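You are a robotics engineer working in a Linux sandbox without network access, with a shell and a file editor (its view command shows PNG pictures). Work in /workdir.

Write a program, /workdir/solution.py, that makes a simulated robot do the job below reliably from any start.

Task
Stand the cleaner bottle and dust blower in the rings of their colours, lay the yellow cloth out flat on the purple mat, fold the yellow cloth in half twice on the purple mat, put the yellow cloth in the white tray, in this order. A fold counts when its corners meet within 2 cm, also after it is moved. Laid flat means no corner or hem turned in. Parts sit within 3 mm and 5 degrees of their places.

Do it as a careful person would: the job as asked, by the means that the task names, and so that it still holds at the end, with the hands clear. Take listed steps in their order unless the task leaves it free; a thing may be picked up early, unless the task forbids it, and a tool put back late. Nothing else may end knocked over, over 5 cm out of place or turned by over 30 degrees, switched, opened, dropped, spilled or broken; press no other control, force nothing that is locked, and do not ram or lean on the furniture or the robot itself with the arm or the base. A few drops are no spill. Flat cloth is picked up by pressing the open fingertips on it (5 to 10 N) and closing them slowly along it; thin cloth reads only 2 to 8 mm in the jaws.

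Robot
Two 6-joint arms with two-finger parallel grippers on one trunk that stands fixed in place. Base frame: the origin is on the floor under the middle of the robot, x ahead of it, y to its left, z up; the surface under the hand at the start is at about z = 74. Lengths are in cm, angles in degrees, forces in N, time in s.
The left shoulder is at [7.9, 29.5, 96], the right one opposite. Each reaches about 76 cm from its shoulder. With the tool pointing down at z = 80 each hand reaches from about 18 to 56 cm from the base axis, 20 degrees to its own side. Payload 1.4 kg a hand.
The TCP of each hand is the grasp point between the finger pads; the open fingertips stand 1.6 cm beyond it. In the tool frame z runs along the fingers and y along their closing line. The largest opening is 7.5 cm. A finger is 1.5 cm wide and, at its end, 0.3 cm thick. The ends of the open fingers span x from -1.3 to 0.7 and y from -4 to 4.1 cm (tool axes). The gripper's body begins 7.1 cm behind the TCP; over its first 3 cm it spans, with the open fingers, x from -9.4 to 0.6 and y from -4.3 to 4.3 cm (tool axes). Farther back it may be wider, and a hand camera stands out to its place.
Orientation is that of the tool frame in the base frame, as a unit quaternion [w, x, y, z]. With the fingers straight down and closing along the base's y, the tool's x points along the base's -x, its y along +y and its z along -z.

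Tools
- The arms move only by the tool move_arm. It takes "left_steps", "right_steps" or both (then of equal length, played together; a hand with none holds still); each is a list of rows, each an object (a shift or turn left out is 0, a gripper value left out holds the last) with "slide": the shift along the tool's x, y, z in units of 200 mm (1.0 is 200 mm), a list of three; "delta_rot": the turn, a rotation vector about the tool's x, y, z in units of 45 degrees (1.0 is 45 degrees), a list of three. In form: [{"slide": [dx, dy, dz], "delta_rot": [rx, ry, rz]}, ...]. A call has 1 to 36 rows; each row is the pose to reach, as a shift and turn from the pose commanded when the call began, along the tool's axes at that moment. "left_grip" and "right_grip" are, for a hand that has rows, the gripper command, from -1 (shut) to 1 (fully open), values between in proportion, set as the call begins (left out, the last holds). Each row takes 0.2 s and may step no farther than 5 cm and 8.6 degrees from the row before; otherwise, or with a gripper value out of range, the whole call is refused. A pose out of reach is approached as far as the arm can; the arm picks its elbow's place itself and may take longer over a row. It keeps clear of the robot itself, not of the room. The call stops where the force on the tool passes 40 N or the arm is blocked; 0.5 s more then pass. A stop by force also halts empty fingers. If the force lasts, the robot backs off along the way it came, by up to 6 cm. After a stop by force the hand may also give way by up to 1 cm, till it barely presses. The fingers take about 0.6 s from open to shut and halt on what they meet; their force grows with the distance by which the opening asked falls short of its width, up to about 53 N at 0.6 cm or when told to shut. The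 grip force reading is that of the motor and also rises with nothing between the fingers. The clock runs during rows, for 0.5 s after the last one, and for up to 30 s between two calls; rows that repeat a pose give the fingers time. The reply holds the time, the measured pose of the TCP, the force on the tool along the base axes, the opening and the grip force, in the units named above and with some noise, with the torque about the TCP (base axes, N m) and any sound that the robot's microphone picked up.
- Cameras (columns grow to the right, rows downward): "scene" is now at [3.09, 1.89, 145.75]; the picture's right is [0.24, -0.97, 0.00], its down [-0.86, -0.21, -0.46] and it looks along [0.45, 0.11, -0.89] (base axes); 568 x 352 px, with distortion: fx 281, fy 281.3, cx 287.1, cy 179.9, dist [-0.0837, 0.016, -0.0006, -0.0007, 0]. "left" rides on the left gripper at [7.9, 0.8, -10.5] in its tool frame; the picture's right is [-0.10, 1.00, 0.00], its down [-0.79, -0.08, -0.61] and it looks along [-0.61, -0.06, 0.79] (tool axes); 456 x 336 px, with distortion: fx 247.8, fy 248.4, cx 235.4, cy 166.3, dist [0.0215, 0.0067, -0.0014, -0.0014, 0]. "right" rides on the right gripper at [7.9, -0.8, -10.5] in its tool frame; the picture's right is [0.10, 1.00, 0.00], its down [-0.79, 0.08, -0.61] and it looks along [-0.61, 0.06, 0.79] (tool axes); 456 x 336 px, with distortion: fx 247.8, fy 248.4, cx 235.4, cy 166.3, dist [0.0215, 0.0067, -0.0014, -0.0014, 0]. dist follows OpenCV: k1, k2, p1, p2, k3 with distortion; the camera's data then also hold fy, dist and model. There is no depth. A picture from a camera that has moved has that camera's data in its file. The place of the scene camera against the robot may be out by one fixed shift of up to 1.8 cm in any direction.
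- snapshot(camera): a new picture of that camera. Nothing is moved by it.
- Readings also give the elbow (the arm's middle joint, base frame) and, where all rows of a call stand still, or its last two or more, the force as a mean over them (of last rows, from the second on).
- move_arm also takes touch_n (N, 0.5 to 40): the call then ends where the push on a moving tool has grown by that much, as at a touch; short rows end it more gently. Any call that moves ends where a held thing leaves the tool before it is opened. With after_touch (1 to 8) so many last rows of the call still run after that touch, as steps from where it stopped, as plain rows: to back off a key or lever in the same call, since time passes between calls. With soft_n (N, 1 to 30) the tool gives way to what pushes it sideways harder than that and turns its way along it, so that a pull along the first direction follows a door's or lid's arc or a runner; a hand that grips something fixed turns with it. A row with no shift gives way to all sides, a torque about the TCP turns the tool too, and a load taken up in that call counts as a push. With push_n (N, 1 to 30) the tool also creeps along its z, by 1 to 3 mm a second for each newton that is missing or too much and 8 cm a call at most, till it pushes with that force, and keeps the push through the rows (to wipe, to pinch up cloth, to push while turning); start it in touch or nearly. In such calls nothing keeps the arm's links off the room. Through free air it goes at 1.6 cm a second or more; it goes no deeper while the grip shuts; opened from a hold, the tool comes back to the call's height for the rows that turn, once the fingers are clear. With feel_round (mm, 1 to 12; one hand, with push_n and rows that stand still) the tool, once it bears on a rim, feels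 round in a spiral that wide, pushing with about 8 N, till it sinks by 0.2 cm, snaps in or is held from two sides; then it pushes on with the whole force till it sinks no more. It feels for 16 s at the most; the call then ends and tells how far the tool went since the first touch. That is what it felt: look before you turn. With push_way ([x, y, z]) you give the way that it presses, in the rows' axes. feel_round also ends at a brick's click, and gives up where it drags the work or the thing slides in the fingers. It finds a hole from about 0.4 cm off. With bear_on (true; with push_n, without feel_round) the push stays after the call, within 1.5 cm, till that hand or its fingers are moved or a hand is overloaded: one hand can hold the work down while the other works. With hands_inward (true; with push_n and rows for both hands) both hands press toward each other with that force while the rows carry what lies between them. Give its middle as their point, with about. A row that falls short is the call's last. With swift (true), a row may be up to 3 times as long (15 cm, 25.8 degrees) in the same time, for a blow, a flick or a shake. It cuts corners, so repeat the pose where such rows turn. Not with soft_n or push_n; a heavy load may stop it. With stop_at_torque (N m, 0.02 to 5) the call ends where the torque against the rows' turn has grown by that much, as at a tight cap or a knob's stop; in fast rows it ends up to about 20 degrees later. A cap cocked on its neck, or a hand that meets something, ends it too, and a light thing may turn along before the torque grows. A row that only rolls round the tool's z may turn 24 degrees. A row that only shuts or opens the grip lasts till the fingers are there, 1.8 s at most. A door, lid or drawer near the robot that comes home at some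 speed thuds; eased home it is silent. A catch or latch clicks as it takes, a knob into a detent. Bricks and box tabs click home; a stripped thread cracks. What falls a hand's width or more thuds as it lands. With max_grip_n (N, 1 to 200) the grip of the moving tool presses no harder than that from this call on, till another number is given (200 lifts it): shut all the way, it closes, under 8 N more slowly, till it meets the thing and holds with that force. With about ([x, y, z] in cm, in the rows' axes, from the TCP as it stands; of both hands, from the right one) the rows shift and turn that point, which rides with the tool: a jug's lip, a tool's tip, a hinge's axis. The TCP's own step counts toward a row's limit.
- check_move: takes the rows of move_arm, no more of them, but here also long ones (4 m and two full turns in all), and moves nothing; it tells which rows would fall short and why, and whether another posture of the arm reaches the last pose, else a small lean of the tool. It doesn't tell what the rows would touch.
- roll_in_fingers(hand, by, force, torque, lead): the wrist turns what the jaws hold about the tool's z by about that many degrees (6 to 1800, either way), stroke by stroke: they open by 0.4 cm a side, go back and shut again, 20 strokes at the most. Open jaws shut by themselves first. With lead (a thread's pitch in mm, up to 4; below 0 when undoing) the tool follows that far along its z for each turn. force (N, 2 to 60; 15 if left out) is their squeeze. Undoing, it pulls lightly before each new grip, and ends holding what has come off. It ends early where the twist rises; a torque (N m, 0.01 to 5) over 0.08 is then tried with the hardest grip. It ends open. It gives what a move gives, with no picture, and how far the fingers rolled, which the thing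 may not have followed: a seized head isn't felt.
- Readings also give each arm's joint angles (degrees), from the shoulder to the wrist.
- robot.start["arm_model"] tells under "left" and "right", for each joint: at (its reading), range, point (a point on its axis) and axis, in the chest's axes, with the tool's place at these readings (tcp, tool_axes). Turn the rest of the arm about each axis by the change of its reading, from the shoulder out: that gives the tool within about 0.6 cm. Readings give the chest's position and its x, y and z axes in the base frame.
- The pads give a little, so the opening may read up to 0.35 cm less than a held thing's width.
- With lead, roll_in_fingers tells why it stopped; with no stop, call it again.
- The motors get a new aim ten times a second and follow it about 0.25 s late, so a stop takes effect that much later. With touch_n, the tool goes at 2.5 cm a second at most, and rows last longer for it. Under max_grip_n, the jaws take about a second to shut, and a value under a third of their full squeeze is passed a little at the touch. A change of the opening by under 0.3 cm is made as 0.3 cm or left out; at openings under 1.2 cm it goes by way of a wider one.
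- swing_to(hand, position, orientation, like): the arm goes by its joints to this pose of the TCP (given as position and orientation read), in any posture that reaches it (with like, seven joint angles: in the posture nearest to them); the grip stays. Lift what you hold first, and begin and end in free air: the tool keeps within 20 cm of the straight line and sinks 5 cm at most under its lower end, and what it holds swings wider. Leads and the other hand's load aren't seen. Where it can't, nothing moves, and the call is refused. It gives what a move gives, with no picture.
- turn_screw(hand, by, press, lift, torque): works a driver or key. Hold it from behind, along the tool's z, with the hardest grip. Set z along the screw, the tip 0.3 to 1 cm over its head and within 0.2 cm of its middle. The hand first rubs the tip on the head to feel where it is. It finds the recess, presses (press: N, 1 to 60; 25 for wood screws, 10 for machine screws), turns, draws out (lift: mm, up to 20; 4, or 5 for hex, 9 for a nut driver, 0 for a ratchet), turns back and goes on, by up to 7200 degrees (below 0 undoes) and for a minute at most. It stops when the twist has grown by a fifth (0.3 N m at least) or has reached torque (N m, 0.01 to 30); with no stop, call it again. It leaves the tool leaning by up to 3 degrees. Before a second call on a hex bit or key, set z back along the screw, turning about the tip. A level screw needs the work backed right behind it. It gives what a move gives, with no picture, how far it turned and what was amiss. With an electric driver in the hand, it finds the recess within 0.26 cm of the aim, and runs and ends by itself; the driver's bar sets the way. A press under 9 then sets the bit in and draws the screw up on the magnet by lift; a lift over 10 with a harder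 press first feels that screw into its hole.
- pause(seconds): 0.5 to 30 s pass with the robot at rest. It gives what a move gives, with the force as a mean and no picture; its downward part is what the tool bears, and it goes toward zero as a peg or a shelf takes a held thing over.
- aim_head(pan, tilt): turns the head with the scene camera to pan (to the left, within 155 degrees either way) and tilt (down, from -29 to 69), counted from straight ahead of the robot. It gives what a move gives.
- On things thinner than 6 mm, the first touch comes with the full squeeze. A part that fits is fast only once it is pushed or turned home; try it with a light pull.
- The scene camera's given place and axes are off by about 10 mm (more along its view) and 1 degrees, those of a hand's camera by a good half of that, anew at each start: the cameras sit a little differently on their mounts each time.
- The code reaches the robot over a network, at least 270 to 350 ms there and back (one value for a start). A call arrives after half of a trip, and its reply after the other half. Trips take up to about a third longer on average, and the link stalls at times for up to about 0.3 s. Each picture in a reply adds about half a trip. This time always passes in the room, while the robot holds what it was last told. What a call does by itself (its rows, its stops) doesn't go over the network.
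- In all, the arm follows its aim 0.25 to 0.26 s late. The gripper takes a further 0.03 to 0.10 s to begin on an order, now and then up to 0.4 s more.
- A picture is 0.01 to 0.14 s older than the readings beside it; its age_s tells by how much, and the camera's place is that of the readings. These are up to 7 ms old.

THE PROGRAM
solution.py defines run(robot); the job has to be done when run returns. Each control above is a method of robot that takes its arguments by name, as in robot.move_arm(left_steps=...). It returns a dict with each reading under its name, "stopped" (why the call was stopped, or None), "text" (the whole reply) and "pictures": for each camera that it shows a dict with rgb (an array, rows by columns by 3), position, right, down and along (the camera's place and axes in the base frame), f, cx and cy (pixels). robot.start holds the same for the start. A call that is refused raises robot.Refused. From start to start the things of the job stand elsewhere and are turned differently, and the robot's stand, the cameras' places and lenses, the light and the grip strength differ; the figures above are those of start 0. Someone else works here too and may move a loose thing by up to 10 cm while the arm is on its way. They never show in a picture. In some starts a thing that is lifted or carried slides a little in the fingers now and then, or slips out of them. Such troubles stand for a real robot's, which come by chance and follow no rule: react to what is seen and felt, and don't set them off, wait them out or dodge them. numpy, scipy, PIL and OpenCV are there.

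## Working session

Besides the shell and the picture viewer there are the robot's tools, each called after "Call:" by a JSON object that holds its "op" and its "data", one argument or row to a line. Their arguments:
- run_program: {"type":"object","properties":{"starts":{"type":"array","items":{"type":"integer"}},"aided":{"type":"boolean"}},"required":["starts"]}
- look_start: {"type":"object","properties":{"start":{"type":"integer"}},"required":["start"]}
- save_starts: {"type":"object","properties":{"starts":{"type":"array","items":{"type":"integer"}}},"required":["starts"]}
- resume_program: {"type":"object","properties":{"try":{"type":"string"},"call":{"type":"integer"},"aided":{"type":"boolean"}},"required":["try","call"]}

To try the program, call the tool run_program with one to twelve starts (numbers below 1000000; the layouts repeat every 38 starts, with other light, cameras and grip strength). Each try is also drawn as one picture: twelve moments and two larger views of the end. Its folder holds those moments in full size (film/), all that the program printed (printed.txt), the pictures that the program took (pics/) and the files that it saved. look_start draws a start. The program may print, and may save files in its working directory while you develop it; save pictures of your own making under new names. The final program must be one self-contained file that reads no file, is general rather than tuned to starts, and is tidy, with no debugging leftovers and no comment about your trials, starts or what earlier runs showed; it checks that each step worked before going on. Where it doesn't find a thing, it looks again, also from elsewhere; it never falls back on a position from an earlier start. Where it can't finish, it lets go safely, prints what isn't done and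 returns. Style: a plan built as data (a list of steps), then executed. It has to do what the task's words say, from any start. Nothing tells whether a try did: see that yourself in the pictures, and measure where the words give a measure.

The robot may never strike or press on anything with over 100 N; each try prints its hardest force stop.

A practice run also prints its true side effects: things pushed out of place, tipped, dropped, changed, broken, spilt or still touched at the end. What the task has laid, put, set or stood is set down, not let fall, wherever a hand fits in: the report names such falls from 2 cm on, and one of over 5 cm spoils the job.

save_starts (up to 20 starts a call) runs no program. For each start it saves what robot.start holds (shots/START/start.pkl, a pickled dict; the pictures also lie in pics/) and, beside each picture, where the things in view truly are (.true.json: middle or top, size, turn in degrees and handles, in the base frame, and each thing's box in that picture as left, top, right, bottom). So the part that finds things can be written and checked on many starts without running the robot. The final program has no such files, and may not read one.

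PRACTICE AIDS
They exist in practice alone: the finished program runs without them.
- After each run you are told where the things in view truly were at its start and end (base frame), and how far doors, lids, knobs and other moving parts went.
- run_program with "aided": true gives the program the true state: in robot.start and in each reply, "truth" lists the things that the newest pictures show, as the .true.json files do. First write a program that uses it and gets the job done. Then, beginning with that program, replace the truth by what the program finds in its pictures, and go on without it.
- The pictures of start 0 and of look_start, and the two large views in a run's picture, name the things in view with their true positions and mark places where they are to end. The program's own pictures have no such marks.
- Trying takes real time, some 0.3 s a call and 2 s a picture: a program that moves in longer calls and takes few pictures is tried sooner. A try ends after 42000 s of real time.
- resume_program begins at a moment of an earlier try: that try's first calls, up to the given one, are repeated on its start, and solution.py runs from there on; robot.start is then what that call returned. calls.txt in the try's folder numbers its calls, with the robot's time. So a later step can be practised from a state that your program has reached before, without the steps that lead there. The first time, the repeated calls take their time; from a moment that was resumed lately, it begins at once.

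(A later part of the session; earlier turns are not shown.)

```bash
cd /workdir && cat src/80_cloth.py dev/hooks.py dev/e12.py dev/b.sh
```

```text
SIGN = {"left": 1, "right": -1}
CORNER_DEPTH = 2.8          # how far from its tip a corner is pinched


class Draper:
    """Pinches up the cloth, trails it over the mat and lets go of it."""

    def __init__(self, worker):
        self.worker = worker
        self.rig, self.survey, self.arms = worker.rig, worker.survey, worker.arms
        self.held = {}          # for each hand that holds cloth, how far its fingers were apart

    def lay_out_bench(self):
        """Chooses the line along which the cloth is laid: before the robot, on the mat and clear of the tray."""
        x, y = self.survey.to_mat(np.mean([arm.linkage.base for arm in self.arms.values()], 0))
        tray = self.survey.to_mat(self.worker.tray[0])[1] - TRAY[1] / 2
        middle = min(np.clip(y, -4.5, 2), tray - SIDE / 2 - 2)
        self.origin = np.array([x - 6, middle])
        self.near, self.wall, self.tray_side = -MAT[0] / 2 - self.origin[0], -52 - middle, tray - middle

    def spot(self, ahead, aside):
        return self.survey.from_mat(self.origin + [ahead, aside])

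    def on_bench(self, point):
        return self.survey.to_mat(point) - self.origin

    def tips(self, hand, ahead, aside, height, yaw, lean=10.0, tilt=0.0):
        """Fingertips over a spot of the bench; the yaw counts from its forward way and is kept within the wrist's range."""
        spot = self.spot(ahead, aside)
        way = self.arms[hand].bearing_to(spot)
        yaw = way + np.clip(wrap(self.survey.mat_yaw + yaw - way), -100, 100)
        return at(spot, self.worker.table + height), turn([0, 0, yaw]) @ turn([tilt, 0, 0]) @ facing(0, lean)

    def touching(self, point, axes, height):
        return at(point, self.worker.table + height) - TIP * axes[:, 2], axes

    def sheet(self, camera="scene"):
        return Sheet(self.survey.look(camera), self.survey)

    def posture(self, hand, point, way):
        """Merit and axes of the best way to pinch at a point with the pinched ridge running along a way."""
        options = []
        for twist in (0, 180, 15, -15, 165, -165, 30, -30, 150, -150):
            for lean in (8, 0, 16, 24, 31, 38, 44):
                axes = facing(bearing(way) + twist, lean)
                margin = self.worker.margin(hand, [self.touching(point, axes, height) for height in (0, 7)])
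                options.append((min(margin, 1.5) - 0.03 * abs(wrap(twist, 180)) - 0.01 * abs(lean - 8) - 0.001 * abs(twist), axes))
        return max(options, key=lambda option: option[0])

    def hover(self, hand, point, way, opening=4.0, height=7.0):
        """Brings the opened fingers over a point; gives the tool's axes."""
        merit, axes = self.posture(hand, point, way)
        if merit < -1 or not self.worker.travel(hand, self.touching(point, axes, height), opening=opening, hold=1, max_grip_n=200):
            raise Setback(f"the {hand} hand does not get at the cloth")
        return axes

    def height(self, hand):
        position, axes = self.arms[hand].pose
        return position[2] + TIP * axes[2, 2] - self.worker.table

    def pressing(self, hand, force=6):
        return {"push_n": force, "push_way": (self.arms[hand].told[1].T @ -UP).tolist()}

    def press(self, hand, point, axes, force=6):
        """Sets the fingertips down on a point until they bear on it."""
        arm = self.arms[hand]
        self.rig.move({hand: self.touching(point, axes, 2.2)}, step=2, exact=True)
        self.rig.move({hand: self.touching(point, axes, 0.5)}, step=0.8, exact=True)
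        for _ in range(4):
            before = self.height(hand)
            self.rig.move({hand: arm.goal}, hold=3, **self.pressing(hand, force))
            if before - self.height(hand) < 0.35:
                return

    def pinch(self, hand, point, axes, shut=0.0):
        """Presses the open fingertips on the cloth and closes them along it."""
        arm = self.arms[hand]
        opening = arm.gap
        self.press(hand, point, axes)
        self.rig.move({hand: arm.goal}, hold=7, opening=shut, **self.pressing(hand))
        self.held[hand] = opening
        self.carry({hand: [(at(self.worker.tips(hand)[0], self.worker.table + 1.5), axes)]}, step=1)

    def pinch_corner(self, hand, sheet, index):
        """Pinches a corner of the outline after a look at it from close by."""
        tip, inward, _ = sheet.corner(index)
        axes = self.hover(hand, tip + CORNER_DEPTH * inward, inward)
        sheet = self.sheet(hand)
        tip, inward, _ = sheet.corner(sheet.extreme(-inward, tip))
        self.pinch(hand, tip + CORNER_DEPTH * inward, axes)

    def carry(self, ways, **options):
        if not self.worker.sweep(ways, **options) or any(self.arms[hand].gap < 0.08 for hand in self.held):
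            raise Setback("the cloth did not come along")

    def release(self, *hands):
        """Sets the fingertips on the table and opens them there, which spreads the pinched ridge."""
        self.worker.sweep({hand: [(at(self.worker.tips(hand)[0], self.worker.table - 0.4), self.worker.tips(hand)[1])]
                           for hand in hands}, step=0.5, hold=1, exact=True)
        self.rig.grip(hands, max(self.held.pop(hand) for hand in hands))
        self.worker.sweep({hand: [shifted(self.worker.tips(hand), height * UP) for height in (1.5, 9)] for hand in hands})

    def put_down(self):
        """Lays down whatever the hands still hold, and gets them clear of it."""
        holding = [hand for hand in self.held if self.arms[hand].gap >= 0.08]
        ways = {}
        for hand in holding:
            ahead, aside = np.clip(self.on_bench(self.worker.tips(hand)[0]), (32, self.wall + 12), (55, self.tray_side - 6))
            ways[hand] = [self.tips(hand, ahead, aside, 2, -30 * SIGN[hand])]
        if ways:
            self.worker.sweep(ways)
        self.held.clear()
        self.rig.grip(HANDS, 4)
        self.worker.sweep({hand: [(at(self.worker.tips(hand)[0], max(self.worker.tips(hand)[0][2], self.worker.table + 12)),
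                                   self.worker.tips(hand)[1])] for hand in HANDS})

    def apart(self):
        return length(self.worker.tips("left")[0] - self.worker.tips("right")[0])

    def carry_pair(self, stations, yaws, **options):
        """Carries the cloth between both hands; a station gives ahead, aside, height and the hands' distance."""
        self.carry({hand: [self.tips(hand, ahead, aside + sign * span / 2, height, -sign * yaw)
                           for (ahead, aside, height, span), yaw in zip(stations, yaws)]
                    for hand, sign in SIGN.items()}, **options)


class Spreader(Draper):
    """Lays the cloth out flat."""

    def trail(self):
        """Lets the cloth hang from the right hand and trails it over the bench; its farthest corner ends last."""
        start = np.array([38.0, min(self.tray_side - 11, 17)])
        way = heading(-math.degrees(math.asin(min((start[1] - self.wall - 11) / 54, 1))))
        start[0] -= 14 * way[0]
        here = self.on_bench(self.worker.tips("right")[0])
        lifted = (here + start) / 2
        self.carry({"right": [self.tips("right", *lifted, 36, 30), self.tips("right", *start, 52, 60)]}, step=2.8, hold=4)
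        self.carry({"right": [self.tips("right", *(start + far * way), height, yaw)
                              for far, height, yaw in ((1, 47, 60), (38, 8, 50), (54, 3, 45))]})

    def hold_corner(self, sheet):
        """Gets a true corner into the right hand: then the trailed cloth is as long as its diagonal."""
        choices = [index for index in sheet.tips() if self.posture("right", *sheet.corner(index)[:2])[0] > 0.6]
        if not choices:
            raise Setback("the right hand does not get at the cloth")
        index = choices[self.attempts % len(choices)]
        for _ in range(4):
            self.pinch_corner("right", sheet, index)
            self.trail()
            sheet, held = self.sheet(), self.worker.tips("right")[0][:2]
            index = length(sheet.points - held).argmax()
            if length(sheet.points[index] - held) > DIAGONAL - CORNER_DEPTH - 4:
                return sheet, index
            self.release("right")
        raise Setback("no corner of the cloth came free")

    def lay_forward(self, span, aside, end):
        near = max(self.near + 2, 25)
        here = np.mean([self.on_bench(self.worker.tips(hand)[0]) for hand in HANDS], 0)
        self.carry_pair([(*(here + [near + 6, aside]) / 2, 18, min(span, self.apart()) - 1), (near + 3, aside, 39, span - 0.5),
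                         (near, aside, 37, span)], (45, 45, 45), hold=4)
        self.carry_pair([(near, aside, 34, span), (near + 27, aside, 7, span), (end - 1, aside, 2, span), (end, aside, 1.5, span - 0.6)],
                        (45, 30, 10, 10))

    def lay_backward(self, span):
        self.carry_pair([(45, 0, 20, span - 1), (60, 0, 37, span - 0.3), (68, 0, 37, span)], (55, 80, 80), hold=4)
        self.carry_pair([(67, 0, 33, span), (40, 0, 6, span), (31, 0, 2, span), (30, 0, 1.5, span - 0.6)], (80, 50, 45, 45))

    def open_out(self, sheet):
        """Gets two neighbouring corners into the hands and lays the cloth down by them."""
        sheet, index = self.hold_corner(sheet)
        held = self.worker.tips("right")[0][:2]
        across = left_of(unit(sheet.points[index] - held))
        options = []
        for way in (across, -across):
            shoulder = sheet.points[sheet.extreme(way)]
            along = unit(held - shoulder)
            point = shoulder - 2.4 * way + 1.5 * along
            options.append((min((shoulder - held) @ way, 10) + 3 * self.posture("left", point, along)[0], point, along))
        _, point, along = max(options, key=lambda option: option[0])
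        self.pinch("left", point, self.hover("left", point, along))
        span = self.apart()
        self.lay_forward(span, self.tray_side - 12 - span / 2, 63)
        self.release("left")
        self.worker.park("left")
        sheet = self.sheet()
        self.pinch_corner("left", sheet, sheet.extreme(heading(self.survey.mat_yaw - 155)))
        self.lay_forward(SIDE - 1.41 * CORNER_DEPTH, 0, 66)
        self.release(*HANDS)

    def lay_again(self, sheet, forward):
        """Takes both far or both near corners and lays the cloth down by them."""
        corners = sheet.four(self.survey.mat_yaw)
        for hand, index in zip(HANDS, (corners[2], corners[1]) if forward else (corners[3], corners[0])):
            self.pinch_corner(hand, sheet, index)
        span = SIDE - 1.41 * CORNER_DEPTH + 0.7
        if forward:
            self.lay_forward(span, 0, 66)
        else:
            self.lay_backward(span)
        self.release(*HANDS)

    def is_flat(self, sheet):
        corners = sheet.four(self.survey.mat_yaw)
        points = sheet.points[corners]
        bulge = max(np.abs(sheet.side(first, last)[1]).max() for first, last in zip(corners, np.roll(corners, -1)))
        return (sheet.share > 0.955 and bulge < 1.3 and length(points - np.roll(points, 1, 0)).min() > SIDE - 2 and
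                length(points - np.roll(points, 2, 0)).min() > DIAGONAL - 2.2)

    def spread(self):
        forward = None
        for self.attempts in range(8):
            try:
                view = self.worker.overview()
                self.worker.locate_tray(view)
                self.lay_out_bench()
                sheet = Sheet(view, self.survey)
                if self.is_flat(sheet):
                    return
                if forward is None or sheet.share < 0.68:
                    self.open_out(sheet)
                    forward = False
                else:
                    self.lay_again(sheet, forward)
                    forward = not forward
            except Setback as setback:
                self.setback(setback)
                forward = None
        raise Trouble("the yellow cloth does not lie flat")

    def setback(self, setback):
        self.put_down()


import pickle, time, sys, os
TAGS = []; TAG = [None]; WORK = []
LOG = []
OUT = open('dbg.txt', 'w')
np.set_printoptions(suppress=True, linewidth=220, precision=2)
def dbg(*a): print('[%d]' % len(LOG), *a, file=OUT, flush=True)
_call = Rig.call
def _logged(self, name, **kw):
    t0 = time.time()
    r = _call(self, name, **kw)
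    LOG.append((name, {k: (v if not k.endswith('_steps') else len(v)) for k, v in kw.items()}, {k: v for k, v in r.items() if k != 'text'}, time.time() - t0))
    if name == 'snapshot':
        f = sys._getframe(1); names = []
        while f and len(names) < 1:
            if f.f_code.co_name not in ('look', 'sheet', 'overview', 'g', 'call', '<lambda>'): names.append(f.f_code.co_name)
            f = f.f_back
        TAGS.append((TAG[0] or names[0], len(LOG))); TAG[0] = None
        c = next((t for t in r.get('truth', []) if 'cloth' in t['name']), None)
        if c and kw['camera'] == 'scene' and WORK and WORK[0].tray and WORK[1:]: dbg('  <%s>' % TAGS[-1][0], cloth_text(c))
    for k, v in r.items():
        if 'out of reach' in k: dbg('   REACH', k[:10], v[:120])
    if r.get('stopped') and not (kw.get('touch_n') and 'as much as was asked' in r['stopped']): dbg('   STOPPED', r['stopped'][:150])
    return r
Rig.call = _logged
def truth(robot, key, top=False):
    for r in [l[2] for l in LOG[::-1]] + [robot.start]:
        for t in r.get('truth', []):
            if key in t['name'] and ('top' in t) == top: return t
def dump(robot, extra=None):
    pickle.dump(dict(start=robot.start, log=LOG, extra=extra), open('log.pkl', 'wb'))
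def short(v):
    if isinstance(v, Shape): return v.name
    if isinstance(v, View): return '<%s>' % getattr(v, 'name', '')
    if isinstance(v, np.ndarray):
        if v.shape == (3, 3): return 'R(z=%s)' % v[:, 2].round(2)
        return str(v.round(2)) if v.size < 13 else '<%s>' % (v.shape,)
    if isinstance(v, (tuple, list)): return '(' + ', '.join(short(x) for x in v[:6]) + ')'
    if isinstance(v, dict): return '{' + ', '.join(f'{short(k)}: {short(x)}' for k, x in v.items()) + '}'
    if isinstance(v, (float, np.floating)): return '%.2f' % v
    return str(v)[:40]
def trace(cls, *names, args=False):
    for name in names:
        def make(f, name):
            def g(self, *a, **k):
                t0 = time.process_time(); r = f(self, *a, **k)
                dbg(name, short(a) if args else '', '->', short(r), '(%.1fs)' % (time.process_time() - t0) if time.process_time() - t0 > 1 else ''); return r
            return g
        setattr(cls, name, make(getattr(cls, name), name))
def save_state(w, name):
    sv = w.survey
    pickle.dump(dict(state=sv.state, prior=sv.prior, mounts=sv.mounts, tray=w.tray, poses={t.name: p for t, p in w.poses.items()}, told={h: a.told for h, a in w.arms.items()},
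                     start={k: v for k, v in w.rig.robot.start.items() if k in ('arm_model', 'chest position')}, call=len(LOG)), open(name + '.pkl', 'wb'))
    dbg('saved', name)
def load_state(robot, path):
    S = pickle.load(open('/workdir/runs/' + path + '.pkl', 'rb'))
    robot.start.update(S['start'])
    w = Worker(robot); sv = w.survey; sv.state, sv.prior, sv.mounts, w.tray = S['state'], S['prior'], S['mounts'], S['tray']
    for t in RINGS:
        if t.name in S['poses']: w.poses[t] = S['poses'][t.name]
    for h, a in w.arms.items(): a.offsets = sv.state[sv.PARTS[h]][:6]; a.told = S['told'][h]
    return w
def now(): return next((l[2]['t'] for l in LOG[::-1] if 't' in l[2]), 0)
def own(C):
    w = WORK[0]; tm = truth(w.rig.robot, 'mat', True); C = np.array(C, float)
    return at(w.survey.from_mat((C[:, :2] - tm['top'][:2]) @ turn([0, 0, 45 * round(w.survey.mat_yaw / 45)])[:2, :2]), C[:, 2] - 74) if tm else C
def cloth_text(c):
    C = own(c['own_corners'])
    return 't=%.0f open %.2f top %.1f ' % (now(), c['lies_open'], c['top_z'] - 74) + ' '.join('(%.1f %.1f %.1f)' % tuple(p) for p in C) + ' sides ' + str(length(C - np.roll(C, -1, 0)).round(1))
def peek(tag, cam='scene'):
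    TAG[0] = tag; return WORK[0].survey.look(cam)
def after(cls, name, f):
    old = getattr(cls, name)
    def g(self, *a, **k):
        r = old(self, *a, **k); f(self, r, *a, **k); return r
    setattr(cls, name, g)
def before(cls, name, f):
    old = getattr(cls, name)
    def g(self, *a, **k):
        f(self, *a, **k); return old(self, *a, **k)
    setattr(cls, name, g)
def start_number(): return int(os.getcwd().split('start')[-1])
def flat_text(self, sheet):
    f = sheet.four(self.survey.mat_yaw); P = sheet.points[f]
    return 'share %.3f' % sheet.share + ' sides %s diag %s' % (length(P - np.roll(P, -1, 0)).round(1), length(P[:2] - P[2:]).round(1)) + ' ang %s' % [round(sheet.corner(i)[2]) for i in f] + ' dev ' + ' '.join('%.1f/%.1f' % (sheet.side(a, b)[1].min(), sheet.side(a, b)[1].max()) for a, b in zip(f, f[1:] + f[:1]))
def watch_margin(w, ways, **k):
    for h, way in ways.items():
        rows = in_steps([w.tips(h)], zip(way), 4, 20); m = [w.margin(h, [w.reaching(h, r[0])]) for r in rows]
        if min(m) < 0.3: dbg('   margin', h, '%.1f' % min(m), 'at', rows[int(np.argmin(m))][0][0])
before(Worker, 'sweep', watch_margin)
trace(Stander, 'pick', 'insert', 'stands', 'set_down', 'lay_anew')
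after(Draper, 'pinch', lambda s, r, hand, p, axes: dbg('pinched', hand, p, 'yaw %.0f lean %.0f' % (bearing(axes[:2, 1]) - 90, math.degrees(math.acos(-axes[2, 2]))), 'gap', s.arms[hand].gap, LOG[-1][2][hand + '_finger_force']))
after(Spreader, 'is_flat', lambda s, r, sheet: dbg('flat?', r, flat_text(s, sheet)))
before(Spreader, 'setback', lambda s, e: (dbg('SETBACK', e, [a.gap for a in s.arms.values()]), peek('setback')))
for n in ('open_out', 'lay_again', 'trail'): before(Spreader, n, lambda s, *a, n=n: dbg('--', n, short(a[1:])))
def fold_test(d, w):
    sheet = Sheet(w.overview(), w.survey); P = sheet.points[sheet.four(w.survey.mat_yaw)]
    for h, (a, b) in zip(HANDS, ((P[2], P[3]), (P[0], P[1]))):
        n = left_of(unit(b - a)); p = (a + b) / 2 + 1.5 * n
        axes = d.hover(h, p, n, 3.5, 15); s = d.sheet(h); u = unit(b - a)
        try:
            a2, b2 = s.points[s.extreme(unit(-u - n), a)], s.points[s.extreme(unit(u - n), b)]; dbg('hem', h, a, b, 'close', a2 - a, b2 - b)
            m = (a2 + b2) / 2; near = s.sure & (np.abs((s.points - m) @ u) < 2) & (np.abs((s.points - m) @ n) < 4)
            p = m + n * (np.median((s.points[near] - m) @ n) + 1.5)
        except Setback as e: dbg('no close look', e)
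        d.pinch(h, p, axes)
    D = d.apart() + .5
    def pair(st, **k): d.carry({h: [d.tips(h, x, s * sp / 2, z, -s * 88, 10, s * t) for x, z, sp, t in st] for h, s in SIGN.items()}, **k)
    x0 = d.on_bench(p)[0]
    pair([(x0, 10, D, 0), (x0 + 4, 21, D, 10), (57, 20, D, 20)], hold=4); peek('hang1')
    pair([(55, 16, D, 30), (42, 4, D, 35), (34, 1.5, D, 40), (33, .8, D - .5, 40)], step=2)
    w.rig.grip(HANDS, 2.5); d.held.clear()
    w.sweep({h: [shifted(w.tips(h), v) for v in ([-2, 0, .5], [-4, 0, 9])] for h in HANDS}); peek('f1', 'left'); peek('f1', 'right')
    TAG[0] = 'fold1'; sheet = Sheet(w.overview(), w.survey); dbg('fold1', flat_text(d, sheet)); save_state(w, 'fold1')
    P = sheet.points[sheet.four(w.survey.mat_yaw)]; c = P.mean(0); n = unit(P[1] + P[2] - P[0] - P[3])
    v = start_number() % 3; opening, shift = [(7, 0), (5, 0), (7, 3)][v]; dbg('variant', opening, shift)
    d.pinch('left', c + shift * n, d.hover('left', c + shift * n, n, opening)); peek('two', 'left')
    x, y = d.on_bench(c + shift * n)
    d.carry({'left': [d.tips('left', x, y, 10, 0), d.tips('left', x, y - 3, 22, 0), d.tips('left', x, y - 13, 21, 0)]}, hold=3); peek('hang2')
    d.carry({'left': [d.tips('left', x, y - 12, 17, 0), d.tips('left', x, y + 2, 4, 0, 10, -30), d.tips('left', x, y + 9, 1, 0, 10, -40)]}, step=2)
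    w.rig.grip(['left'], 3); d.held.clear()
    w.sweep({'left': [shifted(w.tips('left'), v) for v in ([0, 2, .5], [0, 4, 9])]}); peek('f2', 'left')
    TAG[0] = 'fold2'; sheet = Sheet(w.overview(), w.survey); dbg('fold2', flat_text(d, sheet)); save_state(w, 'fold2')
def run(robot):
    w = Worker(robot); st = Stander(w); WORK.append(w)
    try:
        w.calibrate()
        dbg('mat', w.survey.state[33:37])
        for thing in (BOTTLE, BLOWER):
            st.stand(thing); dbg('DONE', thing.name, now())
        w.park(); save_state(w, 'stood'); WORK.append(1)
        d = Spreader(w); d.spread(); save_state(w, 'flat')
        fold_test(d, w)
    except (Trouble, Setback) as e:
        print('Trouble', e); dbg('TROUBLE', e); peek('trouble')
    finally:
        dump(robot, TAGS)
#!/bin/bash
cd /workdir; cat src/*.py dev/hooks.py dev/x.py dev/$1.py > solution.py; python -m py_compile solution.py && echo built
```

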